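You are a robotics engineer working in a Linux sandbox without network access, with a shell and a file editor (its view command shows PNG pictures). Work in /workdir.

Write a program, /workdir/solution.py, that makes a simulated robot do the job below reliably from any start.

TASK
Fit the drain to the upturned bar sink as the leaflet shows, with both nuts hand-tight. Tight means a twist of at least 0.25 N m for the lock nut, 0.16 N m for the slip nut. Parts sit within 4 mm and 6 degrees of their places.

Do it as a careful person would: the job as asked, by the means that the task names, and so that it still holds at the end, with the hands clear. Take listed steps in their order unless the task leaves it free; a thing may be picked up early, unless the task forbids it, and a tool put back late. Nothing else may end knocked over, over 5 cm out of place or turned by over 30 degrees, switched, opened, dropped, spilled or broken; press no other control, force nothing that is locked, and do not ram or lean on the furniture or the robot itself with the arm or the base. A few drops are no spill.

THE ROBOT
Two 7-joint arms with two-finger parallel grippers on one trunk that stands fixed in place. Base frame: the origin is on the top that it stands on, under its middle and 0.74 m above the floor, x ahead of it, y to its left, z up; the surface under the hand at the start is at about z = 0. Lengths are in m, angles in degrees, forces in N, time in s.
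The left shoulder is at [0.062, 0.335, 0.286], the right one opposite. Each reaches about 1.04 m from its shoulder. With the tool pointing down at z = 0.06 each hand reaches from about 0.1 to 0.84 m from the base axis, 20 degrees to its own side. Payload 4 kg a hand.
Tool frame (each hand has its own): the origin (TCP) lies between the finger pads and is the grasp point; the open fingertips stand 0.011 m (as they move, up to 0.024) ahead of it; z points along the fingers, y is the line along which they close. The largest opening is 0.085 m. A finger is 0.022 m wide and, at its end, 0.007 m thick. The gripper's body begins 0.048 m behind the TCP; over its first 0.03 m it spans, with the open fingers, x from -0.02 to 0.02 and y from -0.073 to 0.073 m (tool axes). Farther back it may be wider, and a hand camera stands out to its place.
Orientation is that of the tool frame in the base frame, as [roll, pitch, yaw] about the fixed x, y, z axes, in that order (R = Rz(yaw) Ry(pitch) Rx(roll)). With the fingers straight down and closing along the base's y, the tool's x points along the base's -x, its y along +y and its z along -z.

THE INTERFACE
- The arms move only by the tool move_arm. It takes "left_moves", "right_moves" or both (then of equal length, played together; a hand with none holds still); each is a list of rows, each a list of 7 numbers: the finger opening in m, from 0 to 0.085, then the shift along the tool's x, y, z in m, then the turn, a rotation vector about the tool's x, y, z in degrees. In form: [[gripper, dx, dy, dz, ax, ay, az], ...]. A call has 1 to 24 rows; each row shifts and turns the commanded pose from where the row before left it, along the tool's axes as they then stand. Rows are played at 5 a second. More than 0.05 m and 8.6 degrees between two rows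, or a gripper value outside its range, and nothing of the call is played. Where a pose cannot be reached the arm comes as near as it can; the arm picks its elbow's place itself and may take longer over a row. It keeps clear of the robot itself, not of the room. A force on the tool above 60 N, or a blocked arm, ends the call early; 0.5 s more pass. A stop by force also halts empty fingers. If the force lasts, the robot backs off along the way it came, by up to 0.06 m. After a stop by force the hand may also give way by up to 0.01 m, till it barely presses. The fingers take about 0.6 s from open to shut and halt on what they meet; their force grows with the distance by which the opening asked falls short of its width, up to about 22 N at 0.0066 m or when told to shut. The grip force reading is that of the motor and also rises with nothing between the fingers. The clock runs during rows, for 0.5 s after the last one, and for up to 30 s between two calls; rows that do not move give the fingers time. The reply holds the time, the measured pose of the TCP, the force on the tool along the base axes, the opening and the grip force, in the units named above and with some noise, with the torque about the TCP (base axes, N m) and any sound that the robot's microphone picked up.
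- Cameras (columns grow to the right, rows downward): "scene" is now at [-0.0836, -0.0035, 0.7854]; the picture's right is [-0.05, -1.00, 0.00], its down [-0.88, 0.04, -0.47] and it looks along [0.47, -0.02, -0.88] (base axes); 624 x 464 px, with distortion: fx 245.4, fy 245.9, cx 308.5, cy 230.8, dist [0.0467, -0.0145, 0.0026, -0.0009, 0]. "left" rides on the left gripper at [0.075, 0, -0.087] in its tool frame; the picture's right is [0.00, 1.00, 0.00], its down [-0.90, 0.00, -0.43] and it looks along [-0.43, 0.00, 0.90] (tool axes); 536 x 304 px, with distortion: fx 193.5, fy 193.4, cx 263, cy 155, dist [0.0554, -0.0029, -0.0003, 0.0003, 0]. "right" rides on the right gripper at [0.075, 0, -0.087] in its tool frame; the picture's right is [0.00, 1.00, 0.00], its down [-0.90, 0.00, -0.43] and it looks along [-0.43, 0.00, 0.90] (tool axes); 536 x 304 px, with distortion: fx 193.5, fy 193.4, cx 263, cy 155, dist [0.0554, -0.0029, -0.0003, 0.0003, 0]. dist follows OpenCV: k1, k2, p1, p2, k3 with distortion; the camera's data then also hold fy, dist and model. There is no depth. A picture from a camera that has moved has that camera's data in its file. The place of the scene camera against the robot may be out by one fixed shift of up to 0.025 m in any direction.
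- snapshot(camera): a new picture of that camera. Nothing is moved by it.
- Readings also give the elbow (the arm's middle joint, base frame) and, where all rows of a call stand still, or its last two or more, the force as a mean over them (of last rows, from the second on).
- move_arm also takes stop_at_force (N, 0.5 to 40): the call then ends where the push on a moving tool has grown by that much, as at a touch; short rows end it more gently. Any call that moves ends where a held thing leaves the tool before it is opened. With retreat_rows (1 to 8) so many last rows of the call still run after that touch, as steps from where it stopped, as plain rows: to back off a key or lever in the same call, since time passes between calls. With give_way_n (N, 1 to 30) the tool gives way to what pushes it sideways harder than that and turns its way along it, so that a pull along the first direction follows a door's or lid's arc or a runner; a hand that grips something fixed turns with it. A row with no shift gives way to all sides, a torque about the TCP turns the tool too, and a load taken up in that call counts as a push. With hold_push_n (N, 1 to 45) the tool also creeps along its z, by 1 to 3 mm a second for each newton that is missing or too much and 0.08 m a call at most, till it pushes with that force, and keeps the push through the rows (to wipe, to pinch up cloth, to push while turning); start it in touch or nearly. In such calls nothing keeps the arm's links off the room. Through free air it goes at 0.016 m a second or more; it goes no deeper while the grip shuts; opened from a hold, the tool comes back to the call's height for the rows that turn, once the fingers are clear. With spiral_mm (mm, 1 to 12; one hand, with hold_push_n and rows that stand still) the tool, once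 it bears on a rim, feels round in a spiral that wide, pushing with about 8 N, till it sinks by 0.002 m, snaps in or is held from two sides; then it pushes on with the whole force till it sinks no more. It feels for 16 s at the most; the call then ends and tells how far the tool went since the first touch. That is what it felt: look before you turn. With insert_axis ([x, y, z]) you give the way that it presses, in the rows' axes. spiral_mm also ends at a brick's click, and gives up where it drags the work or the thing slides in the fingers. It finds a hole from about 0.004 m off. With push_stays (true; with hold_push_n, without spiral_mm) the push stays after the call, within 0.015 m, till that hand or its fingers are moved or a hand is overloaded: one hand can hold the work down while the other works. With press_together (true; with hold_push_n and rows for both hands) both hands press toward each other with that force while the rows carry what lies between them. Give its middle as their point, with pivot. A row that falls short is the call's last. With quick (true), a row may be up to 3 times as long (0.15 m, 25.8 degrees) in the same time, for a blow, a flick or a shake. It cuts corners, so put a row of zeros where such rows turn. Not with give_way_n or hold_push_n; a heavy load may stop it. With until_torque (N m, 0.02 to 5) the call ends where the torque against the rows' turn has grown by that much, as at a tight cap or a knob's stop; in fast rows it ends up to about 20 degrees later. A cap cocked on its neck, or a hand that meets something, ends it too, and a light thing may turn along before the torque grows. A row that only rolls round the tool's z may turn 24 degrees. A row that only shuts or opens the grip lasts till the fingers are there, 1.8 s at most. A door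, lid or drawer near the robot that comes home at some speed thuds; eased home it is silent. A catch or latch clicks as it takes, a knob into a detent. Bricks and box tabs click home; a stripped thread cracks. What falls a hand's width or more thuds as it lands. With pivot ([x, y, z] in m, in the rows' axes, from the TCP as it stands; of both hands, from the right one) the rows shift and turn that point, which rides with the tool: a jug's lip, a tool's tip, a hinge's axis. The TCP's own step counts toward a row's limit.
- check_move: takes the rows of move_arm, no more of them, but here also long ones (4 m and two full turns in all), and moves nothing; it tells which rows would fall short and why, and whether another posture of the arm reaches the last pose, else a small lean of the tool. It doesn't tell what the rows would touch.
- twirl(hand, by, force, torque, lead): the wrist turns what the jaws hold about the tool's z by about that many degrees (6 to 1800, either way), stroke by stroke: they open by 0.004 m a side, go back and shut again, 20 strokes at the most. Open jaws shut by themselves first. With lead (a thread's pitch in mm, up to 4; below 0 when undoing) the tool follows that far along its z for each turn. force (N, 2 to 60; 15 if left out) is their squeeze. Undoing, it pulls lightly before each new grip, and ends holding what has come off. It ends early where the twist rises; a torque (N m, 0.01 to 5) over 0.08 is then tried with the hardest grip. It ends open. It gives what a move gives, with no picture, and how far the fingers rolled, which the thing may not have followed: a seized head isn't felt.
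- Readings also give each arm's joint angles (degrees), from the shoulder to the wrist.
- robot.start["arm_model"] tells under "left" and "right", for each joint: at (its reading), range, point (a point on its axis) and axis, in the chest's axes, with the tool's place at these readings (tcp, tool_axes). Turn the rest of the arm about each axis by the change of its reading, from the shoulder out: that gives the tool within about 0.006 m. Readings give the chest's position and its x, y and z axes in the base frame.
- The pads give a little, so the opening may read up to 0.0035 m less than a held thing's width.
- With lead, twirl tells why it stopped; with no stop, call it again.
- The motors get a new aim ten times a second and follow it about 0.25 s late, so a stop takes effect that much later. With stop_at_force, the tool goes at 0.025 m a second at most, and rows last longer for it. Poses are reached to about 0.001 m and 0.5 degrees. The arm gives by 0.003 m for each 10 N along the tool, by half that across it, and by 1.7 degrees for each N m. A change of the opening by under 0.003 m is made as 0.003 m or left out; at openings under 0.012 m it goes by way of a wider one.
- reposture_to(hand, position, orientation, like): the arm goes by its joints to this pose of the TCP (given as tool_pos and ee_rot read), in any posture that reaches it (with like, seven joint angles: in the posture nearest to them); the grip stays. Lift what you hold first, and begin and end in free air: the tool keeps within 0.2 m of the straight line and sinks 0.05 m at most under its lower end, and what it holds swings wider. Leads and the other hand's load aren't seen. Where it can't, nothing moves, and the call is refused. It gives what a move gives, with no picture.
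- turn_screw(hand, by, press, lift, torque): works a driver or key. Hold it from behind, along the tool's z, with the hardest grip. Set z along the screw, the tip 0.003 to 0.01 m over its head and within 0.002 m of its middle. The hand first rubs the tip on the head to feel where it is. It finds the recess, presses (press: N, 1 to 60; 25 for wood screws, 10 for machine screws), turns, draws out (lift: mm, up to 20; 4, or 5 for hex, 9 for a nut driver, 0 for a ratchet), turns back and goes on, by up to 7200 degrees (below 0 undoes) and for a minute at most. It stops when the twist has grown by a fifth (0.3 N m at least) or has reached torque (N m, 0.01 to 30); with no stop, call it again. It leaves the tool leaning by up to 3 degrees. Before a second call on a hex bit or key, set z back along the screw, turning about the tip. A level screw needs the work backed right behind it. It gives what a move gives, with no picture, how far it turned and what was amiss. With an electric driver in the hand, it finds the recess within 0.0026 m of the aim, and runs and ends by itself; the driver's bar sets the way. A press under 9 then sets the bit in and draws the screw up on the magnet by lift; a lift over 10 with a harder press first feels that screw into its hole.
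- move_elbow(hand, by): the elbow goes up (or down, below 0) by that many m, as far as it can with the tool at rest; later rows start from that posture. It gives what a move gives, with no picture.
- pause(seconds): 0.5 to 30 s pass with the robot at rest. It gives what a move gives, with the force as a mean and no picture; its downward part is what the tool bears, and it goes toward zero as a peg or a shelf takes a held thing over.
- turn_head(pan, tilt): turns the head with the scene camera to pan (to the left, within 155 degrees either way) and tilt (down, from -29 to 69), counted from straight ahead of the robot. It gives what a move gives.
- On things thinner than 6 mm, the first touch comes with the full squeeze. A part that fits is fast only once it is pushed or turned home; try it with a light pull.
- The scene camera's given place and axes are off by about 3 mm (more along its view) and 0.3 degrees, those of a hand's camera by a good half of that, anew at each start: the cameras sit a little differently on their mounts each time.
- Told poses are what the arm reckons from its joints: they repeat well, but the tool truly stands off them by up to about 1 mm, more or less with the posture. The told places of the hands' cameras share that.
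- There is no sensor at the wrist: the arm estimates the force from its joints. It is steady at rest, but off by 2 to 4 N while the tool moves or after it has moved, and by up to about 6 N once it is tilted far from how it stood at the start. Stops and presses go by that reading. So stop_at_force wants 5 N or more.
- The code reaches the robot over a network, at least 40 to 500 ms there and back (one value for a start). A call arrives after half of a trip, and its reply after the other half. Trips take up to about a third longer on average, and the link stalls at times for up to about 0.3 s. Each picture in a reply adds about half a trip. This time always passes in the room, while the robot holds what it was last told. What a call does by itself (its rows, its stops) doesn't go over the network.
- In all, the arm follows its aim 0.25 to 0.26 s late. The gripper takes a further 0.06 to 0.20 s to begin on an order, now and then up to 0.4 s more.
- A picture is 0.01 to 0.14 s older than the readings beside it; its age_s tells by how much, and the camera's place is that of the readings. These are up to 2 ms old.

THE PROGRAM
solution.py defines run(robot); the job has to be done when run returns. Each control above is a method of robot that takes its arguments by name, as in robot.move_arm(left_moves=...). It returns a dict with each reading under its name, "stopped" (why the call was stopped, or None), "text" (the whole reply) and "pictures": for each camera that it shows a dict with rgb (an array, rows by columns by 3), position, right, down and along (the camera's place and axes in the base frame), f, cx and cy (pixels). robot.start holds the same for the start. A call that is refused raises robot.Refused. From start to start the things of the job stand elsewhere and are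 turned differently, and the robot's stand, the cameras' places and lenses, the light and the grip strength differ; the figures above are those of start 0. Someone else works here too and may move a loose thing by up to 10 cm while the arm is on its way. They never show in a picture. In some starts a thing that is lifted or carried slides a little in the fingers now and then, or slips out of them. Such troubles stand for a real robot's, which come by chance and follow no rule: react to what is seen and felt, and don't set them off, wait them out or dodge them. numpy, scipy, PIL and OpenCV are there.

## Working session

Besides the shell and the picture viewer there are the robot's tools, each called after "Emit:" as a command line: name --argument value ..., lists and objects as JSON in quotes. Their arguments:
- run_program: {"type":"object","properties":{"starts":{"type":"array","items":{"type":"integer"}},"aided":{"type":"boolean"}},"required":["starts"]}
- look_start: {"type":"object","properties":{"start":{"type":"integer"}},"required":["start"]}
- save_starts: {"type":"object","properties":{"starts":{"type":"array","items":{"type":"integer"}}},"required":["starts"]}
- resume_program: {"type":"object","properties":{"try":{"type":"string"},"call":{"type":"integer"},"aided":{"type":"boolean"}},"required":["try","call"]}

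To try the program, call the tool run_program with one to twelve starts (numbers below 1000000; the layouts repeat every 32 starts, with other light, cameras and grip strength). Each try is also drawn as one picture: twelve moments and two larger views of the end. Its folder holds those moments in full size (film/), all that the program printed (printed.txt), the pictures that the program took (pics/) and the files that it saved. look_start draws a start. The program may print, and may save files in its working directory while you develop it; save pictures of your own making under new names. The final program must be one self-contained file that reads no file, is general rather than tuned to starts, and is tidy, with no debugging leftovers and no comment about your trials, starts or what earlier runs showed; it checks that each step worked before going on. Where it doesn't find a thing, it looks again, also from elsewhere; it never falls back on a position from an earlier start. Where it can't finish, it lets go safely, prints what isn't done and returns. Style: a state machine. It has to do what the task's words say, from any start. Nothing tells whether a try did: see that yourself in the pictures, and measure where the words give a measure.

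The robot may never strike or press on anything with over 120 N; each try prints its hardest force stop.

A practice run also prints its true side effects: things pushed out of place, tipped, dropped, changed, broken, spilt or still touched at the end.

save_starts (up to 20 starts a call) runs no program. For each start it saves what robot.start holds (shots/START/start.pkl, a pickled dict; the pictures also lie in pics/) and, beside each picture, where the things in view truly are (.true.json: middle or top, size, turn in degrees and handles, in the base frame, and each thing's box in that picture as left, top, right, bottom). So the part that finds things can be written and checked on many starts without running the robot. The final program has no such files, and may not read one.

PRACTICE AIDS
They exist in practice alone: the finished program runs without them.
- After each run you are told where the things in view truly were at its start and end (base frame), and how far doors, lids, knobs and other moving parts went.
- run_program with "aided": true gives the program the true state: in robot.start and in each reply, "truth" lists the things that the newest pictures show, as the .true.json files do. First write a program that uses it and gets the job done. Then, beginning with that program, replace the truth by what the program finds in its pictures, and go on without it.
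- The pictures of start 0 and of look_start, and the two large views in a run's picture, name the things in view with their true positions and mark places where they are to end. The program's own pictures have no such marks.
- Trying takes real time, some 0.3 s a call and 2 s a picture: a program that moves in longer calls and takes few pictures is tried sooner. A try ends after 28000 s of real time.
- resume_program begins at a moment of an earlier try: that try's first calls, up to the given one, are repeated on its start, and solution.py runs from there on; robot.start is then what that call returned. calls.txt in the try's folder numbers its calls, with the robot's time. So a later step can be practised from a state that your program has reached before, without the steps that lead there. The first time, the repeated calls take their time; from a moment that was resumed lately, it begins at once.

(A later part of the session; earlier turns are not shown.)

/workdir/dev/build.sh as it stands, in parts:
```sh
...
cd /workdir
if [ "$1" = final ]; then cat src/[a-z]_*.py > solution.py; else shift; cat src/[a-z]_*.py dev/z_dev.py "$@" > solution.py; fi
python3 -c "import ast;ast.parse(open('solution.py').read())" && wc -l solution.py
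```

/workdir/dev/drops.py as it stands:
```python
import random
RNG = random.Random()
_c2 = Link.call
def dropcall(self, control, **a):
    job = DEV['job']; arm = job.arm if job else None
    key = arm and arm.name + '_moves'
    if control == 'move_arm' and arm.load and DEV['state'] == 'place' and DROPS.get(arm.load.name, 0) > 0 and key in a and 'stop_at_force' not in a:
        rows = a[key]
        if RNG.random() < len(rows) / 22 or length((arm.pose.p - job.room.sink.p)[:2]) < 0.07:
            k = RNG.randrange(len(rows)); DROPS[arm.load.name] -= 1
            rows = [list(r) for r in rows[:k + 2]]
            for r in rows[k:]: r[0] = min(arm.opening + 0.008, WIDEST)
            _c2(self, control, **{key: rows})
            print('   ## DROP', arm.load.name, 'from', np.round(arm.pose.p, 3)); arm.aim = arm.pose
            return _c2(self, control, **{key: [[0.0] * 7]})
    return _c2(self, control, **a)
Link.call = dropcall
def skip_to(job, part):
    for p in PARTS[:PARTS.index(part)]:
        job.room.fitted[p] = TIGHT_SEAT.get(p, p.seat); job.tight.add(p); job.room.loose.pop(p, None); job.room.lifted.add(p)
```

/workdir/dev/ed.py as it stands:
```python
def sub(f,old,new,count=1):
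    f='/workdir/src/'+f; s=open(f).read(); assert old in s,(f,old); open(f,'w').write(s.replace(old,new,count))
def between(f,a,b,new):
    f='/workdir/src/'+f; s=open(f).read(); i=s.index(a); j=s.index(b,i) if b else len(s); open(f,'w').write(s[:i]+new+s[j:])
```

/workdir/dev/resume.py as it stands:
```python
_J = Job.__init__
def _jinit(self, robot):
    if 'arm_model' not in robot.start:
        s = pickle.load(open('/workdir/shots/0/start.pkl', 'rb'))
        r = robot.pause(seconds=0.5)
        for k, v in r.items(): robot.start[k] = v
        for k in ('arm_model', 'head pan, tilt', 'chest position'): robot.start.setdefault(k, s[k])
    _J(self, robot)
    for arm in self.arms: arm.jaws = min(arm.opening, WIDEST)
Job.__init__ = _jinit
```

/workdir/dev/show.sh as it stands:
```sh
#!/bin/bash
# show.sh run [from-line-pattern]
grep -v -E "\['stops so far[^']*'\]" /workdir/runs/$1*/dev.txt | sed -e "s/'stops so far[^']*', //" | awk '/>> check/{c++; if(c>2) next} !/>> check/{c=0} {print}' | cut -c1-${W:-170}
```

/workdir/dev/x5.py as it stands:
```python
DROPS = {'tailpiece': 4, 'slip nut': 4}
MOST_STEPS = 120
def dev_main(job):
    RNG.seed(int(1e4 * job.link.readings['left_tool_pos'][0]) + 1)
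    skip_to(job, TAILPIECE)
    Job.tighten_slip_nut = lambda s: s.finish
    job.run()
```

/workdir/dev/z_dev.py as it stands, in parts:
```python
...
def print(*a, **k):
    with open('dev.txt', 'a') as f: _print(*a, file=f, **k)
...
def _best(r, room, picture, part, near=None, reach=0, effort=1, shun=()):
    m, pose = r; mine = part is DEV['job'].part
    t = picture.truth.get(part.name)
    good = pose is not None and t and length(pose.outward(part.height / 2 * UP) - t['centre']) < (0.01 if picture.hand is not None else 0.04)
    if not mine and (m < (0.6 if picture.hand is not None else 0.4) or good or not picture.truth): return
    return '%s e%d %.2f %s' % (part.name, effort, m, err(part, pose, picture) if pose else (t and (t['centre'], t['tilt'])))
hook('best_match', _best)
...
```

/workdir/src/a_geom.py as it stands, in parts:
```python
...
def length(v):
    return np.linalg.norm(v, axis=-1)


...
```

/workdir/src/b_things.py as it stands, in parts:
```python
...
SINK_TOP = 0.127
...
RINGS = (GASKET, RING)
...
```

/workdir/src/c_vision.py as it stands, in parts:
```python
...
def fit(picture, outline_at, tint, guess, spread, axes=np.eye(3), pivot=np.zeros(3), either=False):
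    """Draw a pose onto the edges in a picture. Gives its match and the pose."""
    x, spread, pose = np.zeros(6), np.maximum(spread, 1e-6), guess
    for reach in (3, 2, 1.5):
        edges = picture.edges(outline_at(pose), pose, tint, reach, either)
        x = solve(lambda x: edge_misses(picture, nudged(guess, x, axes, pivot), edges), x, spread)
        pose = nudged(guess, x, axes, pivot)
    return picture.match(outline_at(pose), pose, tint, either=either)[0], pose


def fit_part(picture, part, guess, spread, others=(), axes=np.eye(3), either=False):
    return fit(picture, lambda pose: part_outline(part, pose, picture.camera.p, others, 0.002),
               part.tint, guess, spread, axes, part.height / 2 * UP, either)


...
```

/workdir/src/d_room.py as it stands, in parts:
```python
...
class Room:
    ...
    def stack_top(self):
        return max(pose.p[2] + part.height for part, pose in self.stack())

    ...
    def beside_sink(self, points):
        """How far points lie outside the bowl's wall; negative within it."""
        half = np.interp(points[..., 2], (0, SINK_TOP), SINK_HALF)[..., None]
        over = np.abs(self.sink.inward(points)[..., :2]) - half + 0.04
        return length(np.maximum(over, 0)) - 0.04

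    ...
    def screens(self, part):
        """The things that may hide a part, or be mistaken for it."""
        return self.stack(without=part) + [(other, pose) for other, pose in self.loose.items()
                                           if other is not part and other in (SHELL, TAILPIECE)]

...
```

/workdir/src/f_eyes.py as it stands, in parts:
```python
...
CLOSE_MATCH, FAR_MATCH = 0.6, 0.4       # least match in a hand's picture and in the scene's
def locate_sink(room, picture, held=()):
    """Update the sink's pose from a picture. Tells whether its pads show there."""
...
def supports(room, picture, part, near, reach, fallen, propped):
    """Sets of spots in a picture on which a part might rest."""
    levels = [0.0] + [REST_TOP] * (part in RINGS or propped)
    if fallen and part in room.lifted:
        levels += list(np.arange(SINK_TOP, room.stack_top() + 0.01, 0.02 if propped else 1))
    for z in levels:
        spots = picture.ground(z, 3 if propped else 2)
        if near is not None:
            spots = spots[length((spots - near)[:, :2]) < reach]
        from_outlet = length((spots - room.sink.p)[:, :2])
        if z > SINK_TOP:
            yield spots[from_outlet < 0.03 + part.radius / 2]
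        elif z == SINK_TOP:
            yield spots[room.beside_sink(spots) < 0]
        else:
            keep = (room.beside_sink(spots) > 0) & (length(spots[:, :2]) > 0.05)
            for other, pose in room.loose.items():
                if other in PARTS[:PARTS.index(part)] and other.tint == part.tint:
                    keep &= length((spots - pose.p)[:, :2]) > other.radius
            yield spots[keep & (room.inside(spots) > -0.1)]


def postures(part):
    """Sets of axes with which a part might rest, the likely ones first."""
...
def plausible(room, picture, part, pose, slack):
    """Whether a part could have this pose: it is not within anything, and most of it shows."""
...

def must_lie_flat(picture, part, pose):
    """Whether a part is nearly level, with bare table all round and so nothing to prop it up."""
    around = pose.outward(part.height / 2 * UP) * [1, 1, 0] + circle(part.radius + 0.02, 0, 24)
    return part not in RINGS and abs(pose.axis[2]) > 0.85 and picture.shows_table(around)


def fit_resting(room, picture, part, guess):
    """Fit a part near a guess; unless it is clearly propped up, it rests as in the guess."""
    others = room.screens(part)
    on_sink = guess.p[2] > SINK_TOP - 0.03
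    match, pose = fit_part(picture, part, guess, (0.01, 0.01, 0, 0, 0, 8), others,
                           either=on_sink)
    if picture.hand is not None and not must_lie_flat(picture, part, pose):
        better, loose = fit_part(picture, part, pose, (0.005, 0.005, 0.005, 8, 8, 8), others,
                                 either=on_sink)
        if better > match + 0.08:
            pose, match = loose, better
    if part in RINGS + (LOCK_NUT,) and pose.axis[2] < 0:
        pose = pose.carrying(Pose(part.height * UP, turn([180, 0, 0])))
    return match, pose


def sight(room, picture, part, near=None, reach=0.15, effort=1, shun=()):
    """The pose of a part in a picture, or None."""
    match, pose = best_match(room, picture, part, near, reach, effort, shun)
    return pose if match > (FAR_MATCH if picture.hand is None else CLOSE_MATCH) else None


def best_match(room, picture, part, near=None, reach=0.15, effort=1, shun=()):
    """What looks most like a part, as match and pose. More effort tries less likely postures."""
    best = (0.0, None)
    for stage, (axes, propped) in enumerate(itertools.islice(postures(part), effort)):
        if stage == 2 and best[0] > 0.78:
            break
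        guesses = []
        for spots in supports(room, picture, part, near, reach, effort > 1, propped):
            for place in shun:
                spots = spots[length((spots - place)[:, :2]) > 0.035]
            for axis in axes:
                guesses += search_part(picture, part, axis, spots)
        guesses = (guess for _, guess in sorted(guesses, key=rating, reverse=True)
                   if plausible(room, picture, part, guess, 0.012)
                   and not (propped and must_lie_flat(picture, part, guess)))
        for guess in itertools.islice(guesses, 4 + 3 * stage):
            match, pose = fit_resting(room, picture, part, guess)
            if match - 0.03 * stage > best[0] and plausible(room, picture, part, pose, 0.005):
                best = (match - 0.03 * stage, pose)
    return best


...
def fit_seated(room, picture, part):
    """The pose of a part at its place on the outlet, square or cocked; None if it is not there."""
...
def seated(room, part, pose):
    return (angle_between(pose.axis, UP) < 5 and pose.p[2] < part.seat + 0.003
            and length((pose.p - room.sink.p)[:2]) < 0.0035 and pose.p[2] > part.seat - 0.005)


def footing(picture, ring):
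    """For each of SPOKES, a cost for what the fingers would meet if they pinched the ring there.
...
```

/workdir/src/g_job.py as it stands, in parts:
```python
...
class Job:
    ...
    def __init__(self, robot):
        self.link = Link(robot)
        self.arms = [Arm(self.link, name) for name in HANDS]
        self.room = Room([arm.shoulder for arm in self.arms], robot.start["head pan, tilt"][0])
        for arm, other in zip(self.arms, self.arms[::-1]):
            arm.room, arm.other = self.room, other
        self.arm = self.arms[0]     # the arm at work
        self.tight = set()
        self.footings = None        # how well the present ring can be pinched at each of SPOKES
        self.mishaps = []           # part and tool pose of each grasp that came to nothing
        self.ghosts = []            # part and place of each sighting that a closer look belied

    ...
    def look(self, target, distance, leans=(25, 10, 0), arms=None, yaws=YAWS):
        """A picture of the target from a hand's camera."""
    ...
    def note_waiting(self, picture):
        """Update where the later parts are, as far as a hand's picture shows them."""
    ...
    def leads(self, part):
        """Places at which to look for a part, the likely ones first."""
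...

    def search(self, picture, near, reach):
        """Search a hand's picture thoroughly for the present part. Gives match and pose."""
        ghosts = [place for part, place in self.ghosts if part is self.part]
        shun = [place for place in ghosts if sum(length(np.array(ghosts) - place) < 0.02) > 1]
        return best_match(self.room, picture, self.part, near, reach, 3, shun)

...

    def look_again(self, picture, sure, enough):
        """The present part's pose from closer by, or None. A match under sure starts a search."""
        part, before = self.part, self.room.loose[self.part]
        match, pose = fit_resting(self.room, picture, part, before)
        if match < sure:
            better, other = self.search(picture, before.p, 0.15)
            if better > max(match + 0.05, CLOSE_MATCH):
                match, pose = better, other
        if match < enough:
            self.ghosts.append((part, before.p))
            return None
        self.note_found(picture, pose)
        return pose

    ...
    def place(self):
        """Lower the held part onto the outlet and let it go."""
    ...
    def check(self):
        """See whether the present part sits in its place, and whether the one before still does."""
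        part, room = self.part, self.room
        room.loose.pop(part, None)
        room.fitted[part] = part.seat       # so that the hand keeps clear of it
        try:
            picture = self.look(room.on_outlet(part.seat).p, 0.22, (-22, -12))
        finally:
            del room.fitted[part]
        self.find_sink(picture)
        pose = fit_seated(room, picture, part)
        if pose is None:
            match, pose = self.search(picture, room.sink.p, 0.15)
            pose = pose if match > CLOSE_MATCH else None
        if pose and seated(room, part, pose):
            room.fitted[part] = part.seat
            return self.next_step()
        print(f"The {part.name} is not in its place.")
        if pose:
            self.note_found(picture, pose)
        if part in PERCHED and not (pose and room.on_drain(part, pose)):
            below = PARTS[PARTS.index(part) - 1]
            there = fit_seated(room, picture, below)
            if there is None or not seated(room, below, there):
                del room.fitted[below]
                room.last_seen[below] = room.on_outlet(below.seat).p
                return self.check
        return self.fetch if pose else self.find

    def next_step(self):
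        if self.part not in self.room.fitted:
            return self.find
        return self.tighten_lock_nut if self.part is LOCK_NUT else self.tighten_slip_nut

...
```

```bash
cd /workdir; W=150 dev/show.sh 037_start12 | grep -v -E "locate_sink|== (fetch|recover)|fit_seated|>> check" | grep -E "DROP|Setback|best_match tailpiece e3|again|grasp|set_aside|== place" | cut -c1-130 | head -130
```

```text
    27 best_match tailpiece e3 0.95 at [410.2, -434.3, 2.2] tilt 1 err [1.5, 0.1, 2.2] (true tilt 0)
    31 again 0.95 at [409.8, -434.2, 2.2] tilt 1 err [1.1, 0.2, 2.2] (true tilt 0)
    35 again 0.88 at [408.9, -433.5, -0.6] tilt 0 err [-0.2, 1.4, -0.6] (true tilt 0)
    36 right grasp opening 0.0372 force 39.3 held [6.3, 0.0, 69.3] slant -8
== place [tailpiece] call 38 t=596
   ## DROP tailpiece from [ 0.433 -0.371  0.155]
Setback: the tailpiece slipped out of the jaws.
    46 best_match tailpiece e3 0.78 at [383.3, -483.4, 22.0] tilt 90 err [1.1, 0.6, 1.0] (true tilt 92)
    50 again 0.30 at [385.2, -480.5, 17.9] tilt 87 err [3.0, 3.4, -1.2] (true tilt 92)
    50 best_match tailpiece e3 0.40 at [373.6, -469.4, 22.0] tilt 90 err [13.8, -27.8, 1.0] (true tilt 92)
    54 best_match tailpiece e3 0.72 at [412.0, -417.1, 14.6] tilt 63 err [1.3, 0.9, 10.9] (true tilt 92)
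    60 again 0.21 at [413.0, -415.6, 14.6] tilt 63 err [1.8, 2.6, 10.9] (true tilt 92)
    60 best_match tailpiece e3 0.76 at [414.4, -414.3, 22.0] tilt 90 err [0.7, 0.6, 1.0] (true tilt 92)
    64 again 0.79 at [414.1, -414.3, 22.0] tilt 90 err [0.5, 0.5, 1.0] (true tilt 92)
    68 again 0.85 at [414.4, -413.7, 22.7] tilt 92 err [0.8, 1.2, 0.3] (true tilt 92)
    69 right grasp opening 0.0369 force 38.3 held [-28.2, 0.0, 39.6] slant 50
== set_aside [tailpiece] call 71 t=681
    85 best_match tailpiece e3 0.65 at [404.5, -118.2, 146.9] tilt 65 err [-103.9, 394.8, 125.0] (true tilt 0)
    90 again 0.48 at [405.1, -117.6, 146.9] tilt 65 err [-103.3, 395.2, 125.0] (true tilt 0)
    90 best_match tailpiece e3 0.65 at [322.5, -42.4, 209.0] tilt 90 err [-113.5, 470.4, 171.0] (true tilt 0)
Setback: neither hand can get to where it is needed.
    97 best_match tailpiece e3 0.57 at [345.8, -107.0, 149.0] tilt 90 err [-90.2, 405.8, 111.0] (true tilt 0)
    101 best_match tailpiece e3 0.71 at [345.2, -109.9, 151.6] tilt 95 err [-90.9, 403.4, 110.0] (true tilt 0)
Setback: neither hand can get to where it is needed.
    107 best_match tailpiece e3 0.57 at [421.0, -105.9, 149.0] tilt 90 err [-91.0, 405.5, 111.0] (true tilt 0)
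    111 best_match tailpiece e3 0.64 at [403.1, -117.4, 146.9] tilt 65 err [-105.3, 396.6, 125.0] (true tilt 0)
    115 again 0.42 at [404.1, -118.3, 146.9] tilt 65 err [-104.4, 394.8, 125.0] (true tilt 0)
    115 best_match tailpiece e3 0.57 at [323.5, -37.4, 229.0] tilt 90 err [-112.5, 475.7, 191.0] (true tilt 0)
    119 best_match tailpiece e3 0.65 at [339.1, -0.7, 209.0] tilt 90 err [-96.9, 512.3, 171.0] (true tilt 0)
    124 again 0.27 at [338.4, -0.9, 209.0] tilt 90 err [-97.6, 511.9, 171.0] (true tilt 0)
    124 best_match tailpiece e3 0.51 at [400.5, 8.9, 166.9] tilt 65 err [-72.9, 487.5, 145.0] (true tilt 0)
    128 best_match tailpiece e3 0.66 at [422.2, -106.8, 151.2] tilt 84 err [-89.6, 407.4, 117.1] (true tilt 0)
Setback: neither hand can get to where it is needed.
    134 best_match tailpiece e3 0.56 at [345.2, -106.8, 149.0] tilt 90 err [-90.8, 405.9, 111.0] (true tilt 0)
    138 best_match tailpiece e3 0.64 at [430.0, -114.4, 153.5] tilt 62 err [-77.6, 398.1, 133.3] (true tilt 0)
    142 again 0.58 at [430.0, -115.1, 153.5] tilt 62 err [-77.5, 396.4, 133.3] (true tilt 0)
    142 best_match tailpiece e3 0.67 at [414.2, -117.6, 146.9] tilt 65 err [-94.2, 396.2, 125.0] (true tilt 0)
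    163 again 0.39 at [414.7, -116.5, 146.9] tilt 65 err [-93.7, 395.5, 125.0] (true tilt 0)
    163 best_match tailpiece e3 0.64 at [317.2, -118.9, 146.9] tilt 65 err [-122.4, 394.6, 125.0] (true tilt 0)
    167 again 0.30 at [317.6, -116.4, 146.9] tilt 65 err [-122.0, 395.8, 125.0] (true tilt 0)
    167 best_match tailpiece e3 0.55 at [424.6, -120.4, 146.9] tilt 65 err [-83.9, 392.9, 125.0] (true tilt 0)
    171 best_match tailpiece e3 0.66 at [396.1, -119.1, 146.9] tilt 65 err [-112.4, 394.3, 125.0] (true tilt 0)
    175 again 0.44 at [395.7, -118.7, 146.9] tilt 65 err [-112.7, 394.6, 125.0] (true tilt 0)
    175 best_match tailpiece e3 0.66 at [311.6, -118.5, 146.9] tilt 65 err [-128.0, 394.7, 125.0] (true tilt 0)
    184 again 0.46 at [312.6, -118.4, 146.9] tilt 65 err [-127.0, 394.7, 125.0] (true tilt 0)
    184 best_match tailpiece e3 0.56 at [394.0, -38.6, 229.0] tilt 90 err [-118.0, 474.6, 191.0] (true tilt 0)
    188 best_match tailpiece e3 0.62 at [418.3, 55.7, 149.0] tilt 90 err [-83.7, 594.4, 111.0] (true tilt 0)
    201 again 0.11 at [418.0, 56.3, 149.0] tilt 90 err [-83.5, 595.4, 111.0] (true tilt 0)
    201 best_match tailpiece e3 0.55 at [299.6, -15.7, 189.0] tilt 90 err [-140.7, 514.7, 151.0] (true tilt 0)
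    206 best_match tailpiece e3 0.66 at [380.6, 64.6, 149.0] tilt 90 err [-131.4, 576.7, 111.0] (true tilt 0)
    210 again 0.19 at [378.5, 66.1, 149.7] tilt 91 err [-133.4, 576.0, 110.8] (true tilt 0)
    210 best_match tailpiece e3 0.47 at [289.2, -25.0, 141.1] tilt 40 err [-163.4, 499.8, 132.3] (true tilt 0)
    214 best_match tailpiece e3 0.63 at [349.3, 9.6, 201.1] tilt 40 err [-124.2, 498.2, 192.3] (true tilt 0)
    218 again 0.32 at [349.2, 8.5, 201.1] tilt 40 err [-124.2, 497.1, 192.3] (true tilt 0)
    218 best_match tailpiece e3 0.61 at [358.4, -66.1, 226.9] tilt 65 err [-116.5, 481.3, 205.0] (true tilt 0)
    222 again 0.25 at [358.2, -65.9, 226.9] tilt 65 err [-116.6, 481.6, 205.0] (true tilt 0)
    222 best_match tailpiece e3 0.54 at [383.3, -94.5, 149.0] tilt 90 err [-128.3, 423.8, 111.0] (true tilt 0)
    226 best_match tailpiece e3 0.68 at [358.5, -18.1, 213.8] tilt 18 err [-115.5, 506.7, 211.9] (true tilt 0)
    230 again 0.38 at [359.7, -17.1, 213.8] tilt 18 err [-115.3, 507.6, 211.9] (true tilt 0)
    230 best_match tailpiece e3 0.62 at [411.2, 59.2, 149.0] tilt 90 err [-100.8, 572.0, 111.0] (true tilt 0)
Setback: neither hand can get to where it is needed.
    236 best_match tailpiece e3 0.61 at [409.5, 59.9, 149.0] tilt 90 err [-102.5, 573.1, 111.0] (true tilt 0)
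    240 again 0.39 at [408.9, 59.7, 149.0] tilt 90 err [-103.1, 571.2, 111.0] (true tilt 0)
    240 best_match tailpiece e3 0.50 at [419.2, 58.7, 141.1] tilt 40 err [-76.2, 559.9, 132.3] (true tilt 0)
    245 best_match tailpiece e3 0.58 at [365.5, -37.9, 201.1] tilt 40 err [-87.0, 486.6, 192.3] (true tilt 0)
    255 best_match tailpiece e3 0.90 at [474.9, -511.9, 0.0] tilt 0 err [0.9, 1.1, 0.0] (true tilt 0)
    259 again 0.97 at [474.5, -512.0, 0.0] tilt 0 err [0.5, 1.0, 0.0] (true tilt 0)
    263 again 0.91 at [474.8, -512.2, -0.0] tilt 0 err [0.8, 0.8, -0.0] (true tilt 0)
    264 right grasp opening 0.0369 force 38.9 held [0.0, 0.0, 68.3] slant 0
== place [tailpiece] call 266 t=1159
   ## DROP tailpiece from [ 0.396 -0.065  0.343]
Setback: the tailpiece slipped out of the jaws.
    275 best_match tailpiece e3 0.67 at [419.9, -114.9, 146.9] tilt 65 err [-292.6, 48.2, 142.0] (true tilt 92)
    287 again 0.21 at [420.4, -113.1, 146.9] tilt 65 err [-292.0, 47.9, 142.0] (true tilt 92)
    287 best_match tailpiece e3 0.56 at [363.0, -3.2, 213.8] tilt 18 err [-305.3, 152.2, 228.9] (true tilt 92)
    291 best_match tailpiece e3 0.61 at [390.0, -34.4, 193.8] tilt 18 err [-293.9, 117.5, 208.9] (true tilt 92)
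    295 again 0.21 at [388.0, -35.0, 193.8] tilt 18 err [-295.3, 116.5, 208.9] (true tilt 92)
    295 best_match tailpiece e3 0.55 at [378.6, 33.0, 149.0] tilt 90 err [-337.4, 194.9, 128.0] (true tilt 92)
    299 best_match tailpiece e3 0.68 at [379.0, 41.0, 149.0] tilt 90 err [-337.0, 204.1, 128.0] (true tilt 92)
Setback: neither hand can get to where it is needed.
    305 best_match tailpiece e3 0.58 at [343.6, -56.2, 221.1] tilt 40 err [-312.6, 116.9, 229.3] (true tilt 92)
    309 best_match tailpiece e3 0.61 at [379.1, 34.6, 149.0] tilt 90 err [-336.1, 204.5, 128.0] (true tilt 92)
Setback: neither hand can get to where it is needed.
    315 best_match tailpiece e3 0.67 at [303.7, 88.7, 147.9] tilt 91 err [-410.5, 239.1, 126.1] (true tilt 92)
    319 again 0.18 at [303.5, 89.1, 147.9] tilt 91 err [-410.7, 239.4, 126.1] (true tilt 92)
    319 best_match tailpiece e3 0.55 at [293.7, 109.6, 149.0] tilt 90 err [-381.7, 233.7, 128.0] (true tilt 92)
    323 best_match tailpiece e3 0.56 at [261.5, -58.9, 149.0] tilt 90 err [-417.4, 141.1, 128.0] (true tilt 92)
    337 best_match tailpiece e3 0.90 at [714.2, -173.5, 22.0] tilt 90 err [-0.2, -0.8, 1.0] (true tilt 92)
    341 again 0.95 at [714.4, -173.3, 22.0] tilt 90 err [0.0, -0.4, 1.0] (true tilt 92)
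    347 again 0.76 at [713.9, -173.3, 22.0] tilt 90 err [-0.5, -0.3, 1.0] (true tilt 92)
    348 left grasp opening 0.0381 force 38.4 held [31.1, 0.0, 32.5] slant -60
== set_aside [tailpiece] call 350 t=1351
    373 best_match tailpiece e3 0.54 at [372.9, -17.5, 226.9] tilt 65 err [-283.3, 137.8, 205.0] (true tilt 0)
    377 best_match tailpiece e3 0.73 at [627.2, -136.9, 76.0] tilt 180 err [0.2, 0.1, -0.0] (true tilt 0)
    389 again 0.70 at [627.7, -135.0, 75.9] tilt 177 err [-0.6, 0.5, -0.0] (true tilt 0)
    389 best_match tailpiece e3 0.91 at [627.8, -134.9, -0.0] tilt 0 err [0.8, 2.1, -0.0] (true tilt 0)
    395 again 0.98 at [627.1, -136.2, -0.0] tilt 0 err [0.1, 0.8, -0.0] (true tilt 0)
    399 again 0.93 at [627.4, -136.2, -0.0] tilt 0 err [0.4, 0.8, -0.0] (true tilt 0)
    400 right grasp opening 0.0369 force 38.5 held [0.2, 0.0, 68.0] slant -0
== place [tailpiece] call 402 t=1458
   ## DROP tailpiece from [ 0.557 -0.09   0.177]
Setback: the tailpiece slipped out of the jaws.
    410 best_match tailpiece e3 0.95 at [593.5, -110.6, 0.0] tilt 0 err [0.5, 0.4, 0.0] (true tilt 0)
    414 again 0.98 at [593.5, -110.8, 0.0] tilt 0 err [0.5, 0.2, 0.0] (true tilt 0)
    418 again 0.93 at [593.9, -110.7, -0.0] tilt 0 err [0.9, 0.3, -0.0] (true tilt 0)
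    419 right grasp opening 0.0369 force 38.6 held [0.2, 0.0, 68.2] slant -0
== place [tailpiece] call 421 t=1482
   ## DROP tailpiece from [ 0.358 -0.03   0.332]
Setback: the tailpiece slipped out of the jaws.
    433 best_match tailpiece e3 0.53 at [406.9, 27.7, 206.9] tilt 65 err [284.1, 73.6, 202.0] (true tilt 92)
    437 best_match tailpiece e3 0.68 at [390.5, 56.1, 144.3] tilt 68 err [249.4, 132.5, 137.7] (true tilt 92)
    442 again 0.39 at [390.2, 56.7, 144.3] tilt 68 err [249.1, 133.6, 137.7] (true tilt 92)
    442 best_match tailpiece e3 0.60 at [302.8, -22.0, 229.0] tilt 90 err [234.8, 54.2, 208.0] (true tilt 92)
    449 best_match tailpiece e3 0.67 at [335.7, -57.0, 209.0] tilt 90 err [267.7, 19.0, 188.0] (true tilt 92)
    453 again 0.19 at [335.4, -55.9, 209.0] tilt 90 err [267.4, 19.9, 188.0] (true tilt 92)
    453 best_match tailpiece e3 0.58 at [424.8, -32.5, 178.7] tilt 42 err [293.5, 43.2, 186.0] (true tilt 92)
    457 best_match tailpiece e3 0.56 at [383.2, -81.2, 229.0] tilt 90 err [276.8, 32.8, 208.0] (true tilt 92)
    471 best_match tailpiece e3 0.38 at [-95.4, -369.7, 14.1] tilt 40 err [-191.4, -271.4, 22.3] (true tilt 92)
    484 best_match tailpiece e3 0.62 at [386.5, -86.6, 221.1] tilt 40 err [267.3, 9.9, 229.3] (true tilt 92)
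    489 again 0.14 at [386.1, -86.4, 221.1] tilt 40 err [267.0, 10.3, 229.3] (true tilt 92)
    489 best_match tailpiece e3 0.62 at [388.6, -103.7, 149.0] tilt 90 err [244.6, -27.4, 128.0] (true tilt 92)
Setback: neither hand can get to where it is needed.
    495 best_match tailpiece e3 0.54 at [241.1, -47.4, 149.0] tilt 90 err [142.3, -8.7, 128.0] (true tilt 92)
    499 best_match tailpiece e3 0.56 at [406.5, -80.7, 186.9] tilt 65 err [282.1, 24.5, 182.0] (true tilt 92)
    514 best_match tailpiece e3 0.71 at [145.9, -63.9, 19.9] tilt 65 err [9.9, -4.7, 15.0] (true tilt 92)
    525 again 0.13 at [145.9, -61.9, 19.9] tilt 65 err [9.6, -2.3, 15.0] (true tilt 92)
    525 best_match tailpiece e3 0.93 at [68.9, -86.1, 22.0] tilt 90 err [-0.4, -0.0, 1.0] (true tilt 92)
    530 again 0.90 at [69.6, -86.3, 22.0] tilt 90 err [0.2, -0.1, 1.0] (true tilt 92)
    534 again 0.74 at [70.1, -85.7, 22.0] tilt 90 err [0.8, 0.4, 1.0] (true tilt 92)
    535 left grasp opening 0.0372 force 38.5 held [31.1, 0.0, 32.9] slant -60
```

```bash
cd /workdir/dev; python3 - <<'E'
from ed import *
sub('f_eyes.py','if fallen and part in room.lifted:','if fallen and part in room.lifted and picture.hand is not None:')
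sub('f_eyes.py','''def must_lie_flat(''','''def on_sink(pose):
    return pose.p[2] > SINK_TOP - 0.02


def must_lie_flat(''')
sub('f_eyes.py','''    others = room.screens(part)
    on_sink = guess.p[2] > SINK_TOP - 0.03
    match, pose = fit_part(picture, part, guess, (0.01, 0.01, 0, 0, 0, 8), others,
                           either=on_sink)
''','''    others, either = room.screens(part), on_sink(guess)
    match, pose = fit_part(picture, part, guess, (0.01, 0.01, 0, 0, 0, 8), others, either=either)
''')
sub('f_eyes.py','''                                 either=on_sink)''','''                                 either=either)''')
sub('f_eyes.py','''def best_match(room, picture, part, near=None, reach=0.15, effort=1, shun=()):
    """What looks most like a part, as match and pose. More effort tries less likely postures."""
''','''def best_match(room, picture, part, near=None, reach=0.15, effort=1, shun=(), witness=None):
    """What looks most like a part, as match and pose. More effort tries less likely postures.

    The sink has many edges that mislead, so a part on it must also show in the witness picture."""
''')
sub('f_eyes.py','''            if match - 0.03 * stage > best[0] and plausible(room, picture, part, pose, 0.005):
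                best = (match - 0.03 * stage, pose)
''','''            if match - 0.03 * stage < best[0] or not plausible(room, picture, part, pose, 0.005):
                continue
            if not (witness and on_sink(pose)) or fit_resting(room, witness, part, pose)[0] > CLOSE_MATCH:
                best = (match - 0.03 * stage, pose)
''')
between('g_job.py','    def search(self','    def look_again','''    def search(self, picture, near, reach, witness=None):
        """Search a hand's picture thoroughly for the present part. Gives match and pose."""
        ghosts = [place for part, place in self.ghosts if part is self.part]
        shun = [place for place in ghosts if sum(length(np.array(ghosts) - place) < 0.02) > 1]
        return best_match(self.room, picture, self.part, near, reach, 3, shun, witness)

    def spot(self, picture, near, reach):
        """Note the present part if it shows in a picture; on the sink, that takes a second one."""
        part, room = self.part, self.room
        match, pose = self.search(picture, near, reach)
        if match > CLOSE_MATCH and on_sink(pose):
            room.loose[part], witness = pose, picture
            try:
                picture = self.look(pose.p, 0.29, yaws=witness.hand.yaw + np.arange(60, 301, 15))
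            finally:
                del room.loose[part]
            match, pose = self.search(picture, pose.p, 0.2, witness)
        if match < CLOSE_MATCH:
            return None
        self.note_found(picture, pose)
        self.note_waiting(picture)
        return pose

    def find(self):
        """Get a close look at the next part."""
        part, room = self.part, self.room
        room.loose.pop(part, None)
        for lead in self.leads(part):
            over_sink = room.beside_sink(lead * [1, 1, 0]) < 0
            target = np.array([*lead[:2], min(lead[2], room.stack_top()) if over_sink else 0.0])
            with suppress(NoWay):
                picture = self.look(target, 0.29)
                if over_sink:
                    locate_sink(room, picture)
                if self.spot(picture, target, 0.22):
                    return self.fetch
        print(f"The {part.name} is nowhere to be seen.")
        if any(ghost is part for ghost, _ in self.ghosts):
            self.ghosts.clear()
            return self.find
        return self.finish

    def note_found(self, picture, pose):
        self.room.loose[self.part], self.room.last_seen[self.part] = pose, pose.p
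        self.witness = picture
        if self.part in RINGS and picture.opening > 0.06:
            self.footings = footing(picture, pose)

''')
sub('g_job.py','better, other = self.search(picture, before.p, 0.15)','better, other = self.search(picture, before.p, 0.15, self.witness)')
sub('g_job.py','''        self.mishaps = []  ''','''        self.witness = None         # the picture in which the present part was last seen
        self.mishaps = []  ''')
sub('g_job.py','''        pose = fit_seated(room, picture, part)
        if pose is None:
            match, pose = self.search(picture, room.sink.p, 0.15)
            pose = pose if match > CLOSE_MATCH else None
        if pose and seated(room, part, pose):
            room.fitted[part] = part.seat
            return self.next_step()
        print(f"The {part.name} is not in its place.")
        if pose:
            self.note_found(picture, pose)
''','''        pose = fit_seated(room, picture, part)
        if pose:
            self.note_found(picture, pose)
        pose = pose or self.spot(picture, room.sink.p, 0.15)
        if pose and seated(room, part, pose):
            del room.loose[part]
            room.fitted[part] = part.seat
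            return self.next_step()
        print(f"The {part.name} is not in its place.")
''')
s=open('z_dev.py').read()
s=s.replace("effort=1, shun=()):\n    m, pose = r","effort=1, shun=(), witness=None):\n    m, pose = r").replace("return '%s e%d %.2f %s' % (part.name, effort,","return '%s e%d %.2f %s' % (part.name + ' W' * bool(witness), effort,")
open('z_dev.py','w').write(s)
E
cd ..; sed -i 's/) + 1)/) + 2)/' dev/x5.py; dev/build.sh dev dev/drops.py dev/resume.py dev/x5.py
```

```text
1998 solution.py
```

Emit:
resume_program --try "035_start12" --call 251 --aided true

```text
start 12: the program ran to its end; ended at 1595 s after 506 calls; force stops 0; side effects: none; picture: runs/038_start12/film.png
truly, at the start (base frame, m): rubber gasket middle [0.197, 0.367, 0.02], turned -71.0 degrees; friction ring middle [0.242, 0.239, 0.019], turned -71.0 degrees; lock shell middle [0.321, -0.311, 0.021], turned 180.0 degrees; tailpiece washer middle [0.277, -0.428, 0.006], turned -65.0 degrees; flanged tailpiece middle [0.409, -0.435, 0.038], turned -175.0 degrees; lock nut middle [0.195, -0.313, 0.005], turned -111.0 degrees; slip nut middle [0.267, -0.544, 0.008], turned 149.0 degrees; bar sink middle [0.36, -0.03, 0.097], turned -90.0 degrees; sink clip carton middle [0.68, -0.51, 0.04], turned -97.0 degrees
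truly, at the end (base frame, m): rubber gasket middle [0.359, -0.029, 0.129], turned -77.0 degrees; friction ring middle [0.36, -0.029, 0.131], turned -77.0 degrees; lock shell middle [0.36, -0.03, 0.153], turned 174.0 degrees; flanged tailpiece middle [0.359, -0.03, 0.233], turned 14.0 degrees; lock nut middle [0.36, -0.03, 0.178], turned -128.0 degrees; slip nut middle [0.36, -0.03, 0.199], turned 146.0 degrees; seal rest middle [0.22, 0.303, 0.009], turned -71.0 degrees
Setback: the tailpiece slipped out of the jaws.
The tailpiece is not in its place.
Setback: the tailpiece slipped out of the jaws.
The tailpiece is not in its place.
Setback: the tailpiece slipped out of the jaws.
Setback: the tailpiece slipped out of the jaws.
Setback: the right hand has no way to where it is needed.
Setback: the left arm was stopped: the arm fell short.
Setback: the left arm was stopped: the arm fell short.
The tailpiece is not in its place.
Setback: the slip nut slipped out of the jaws.
Not done: the slip nut is not tight.
```

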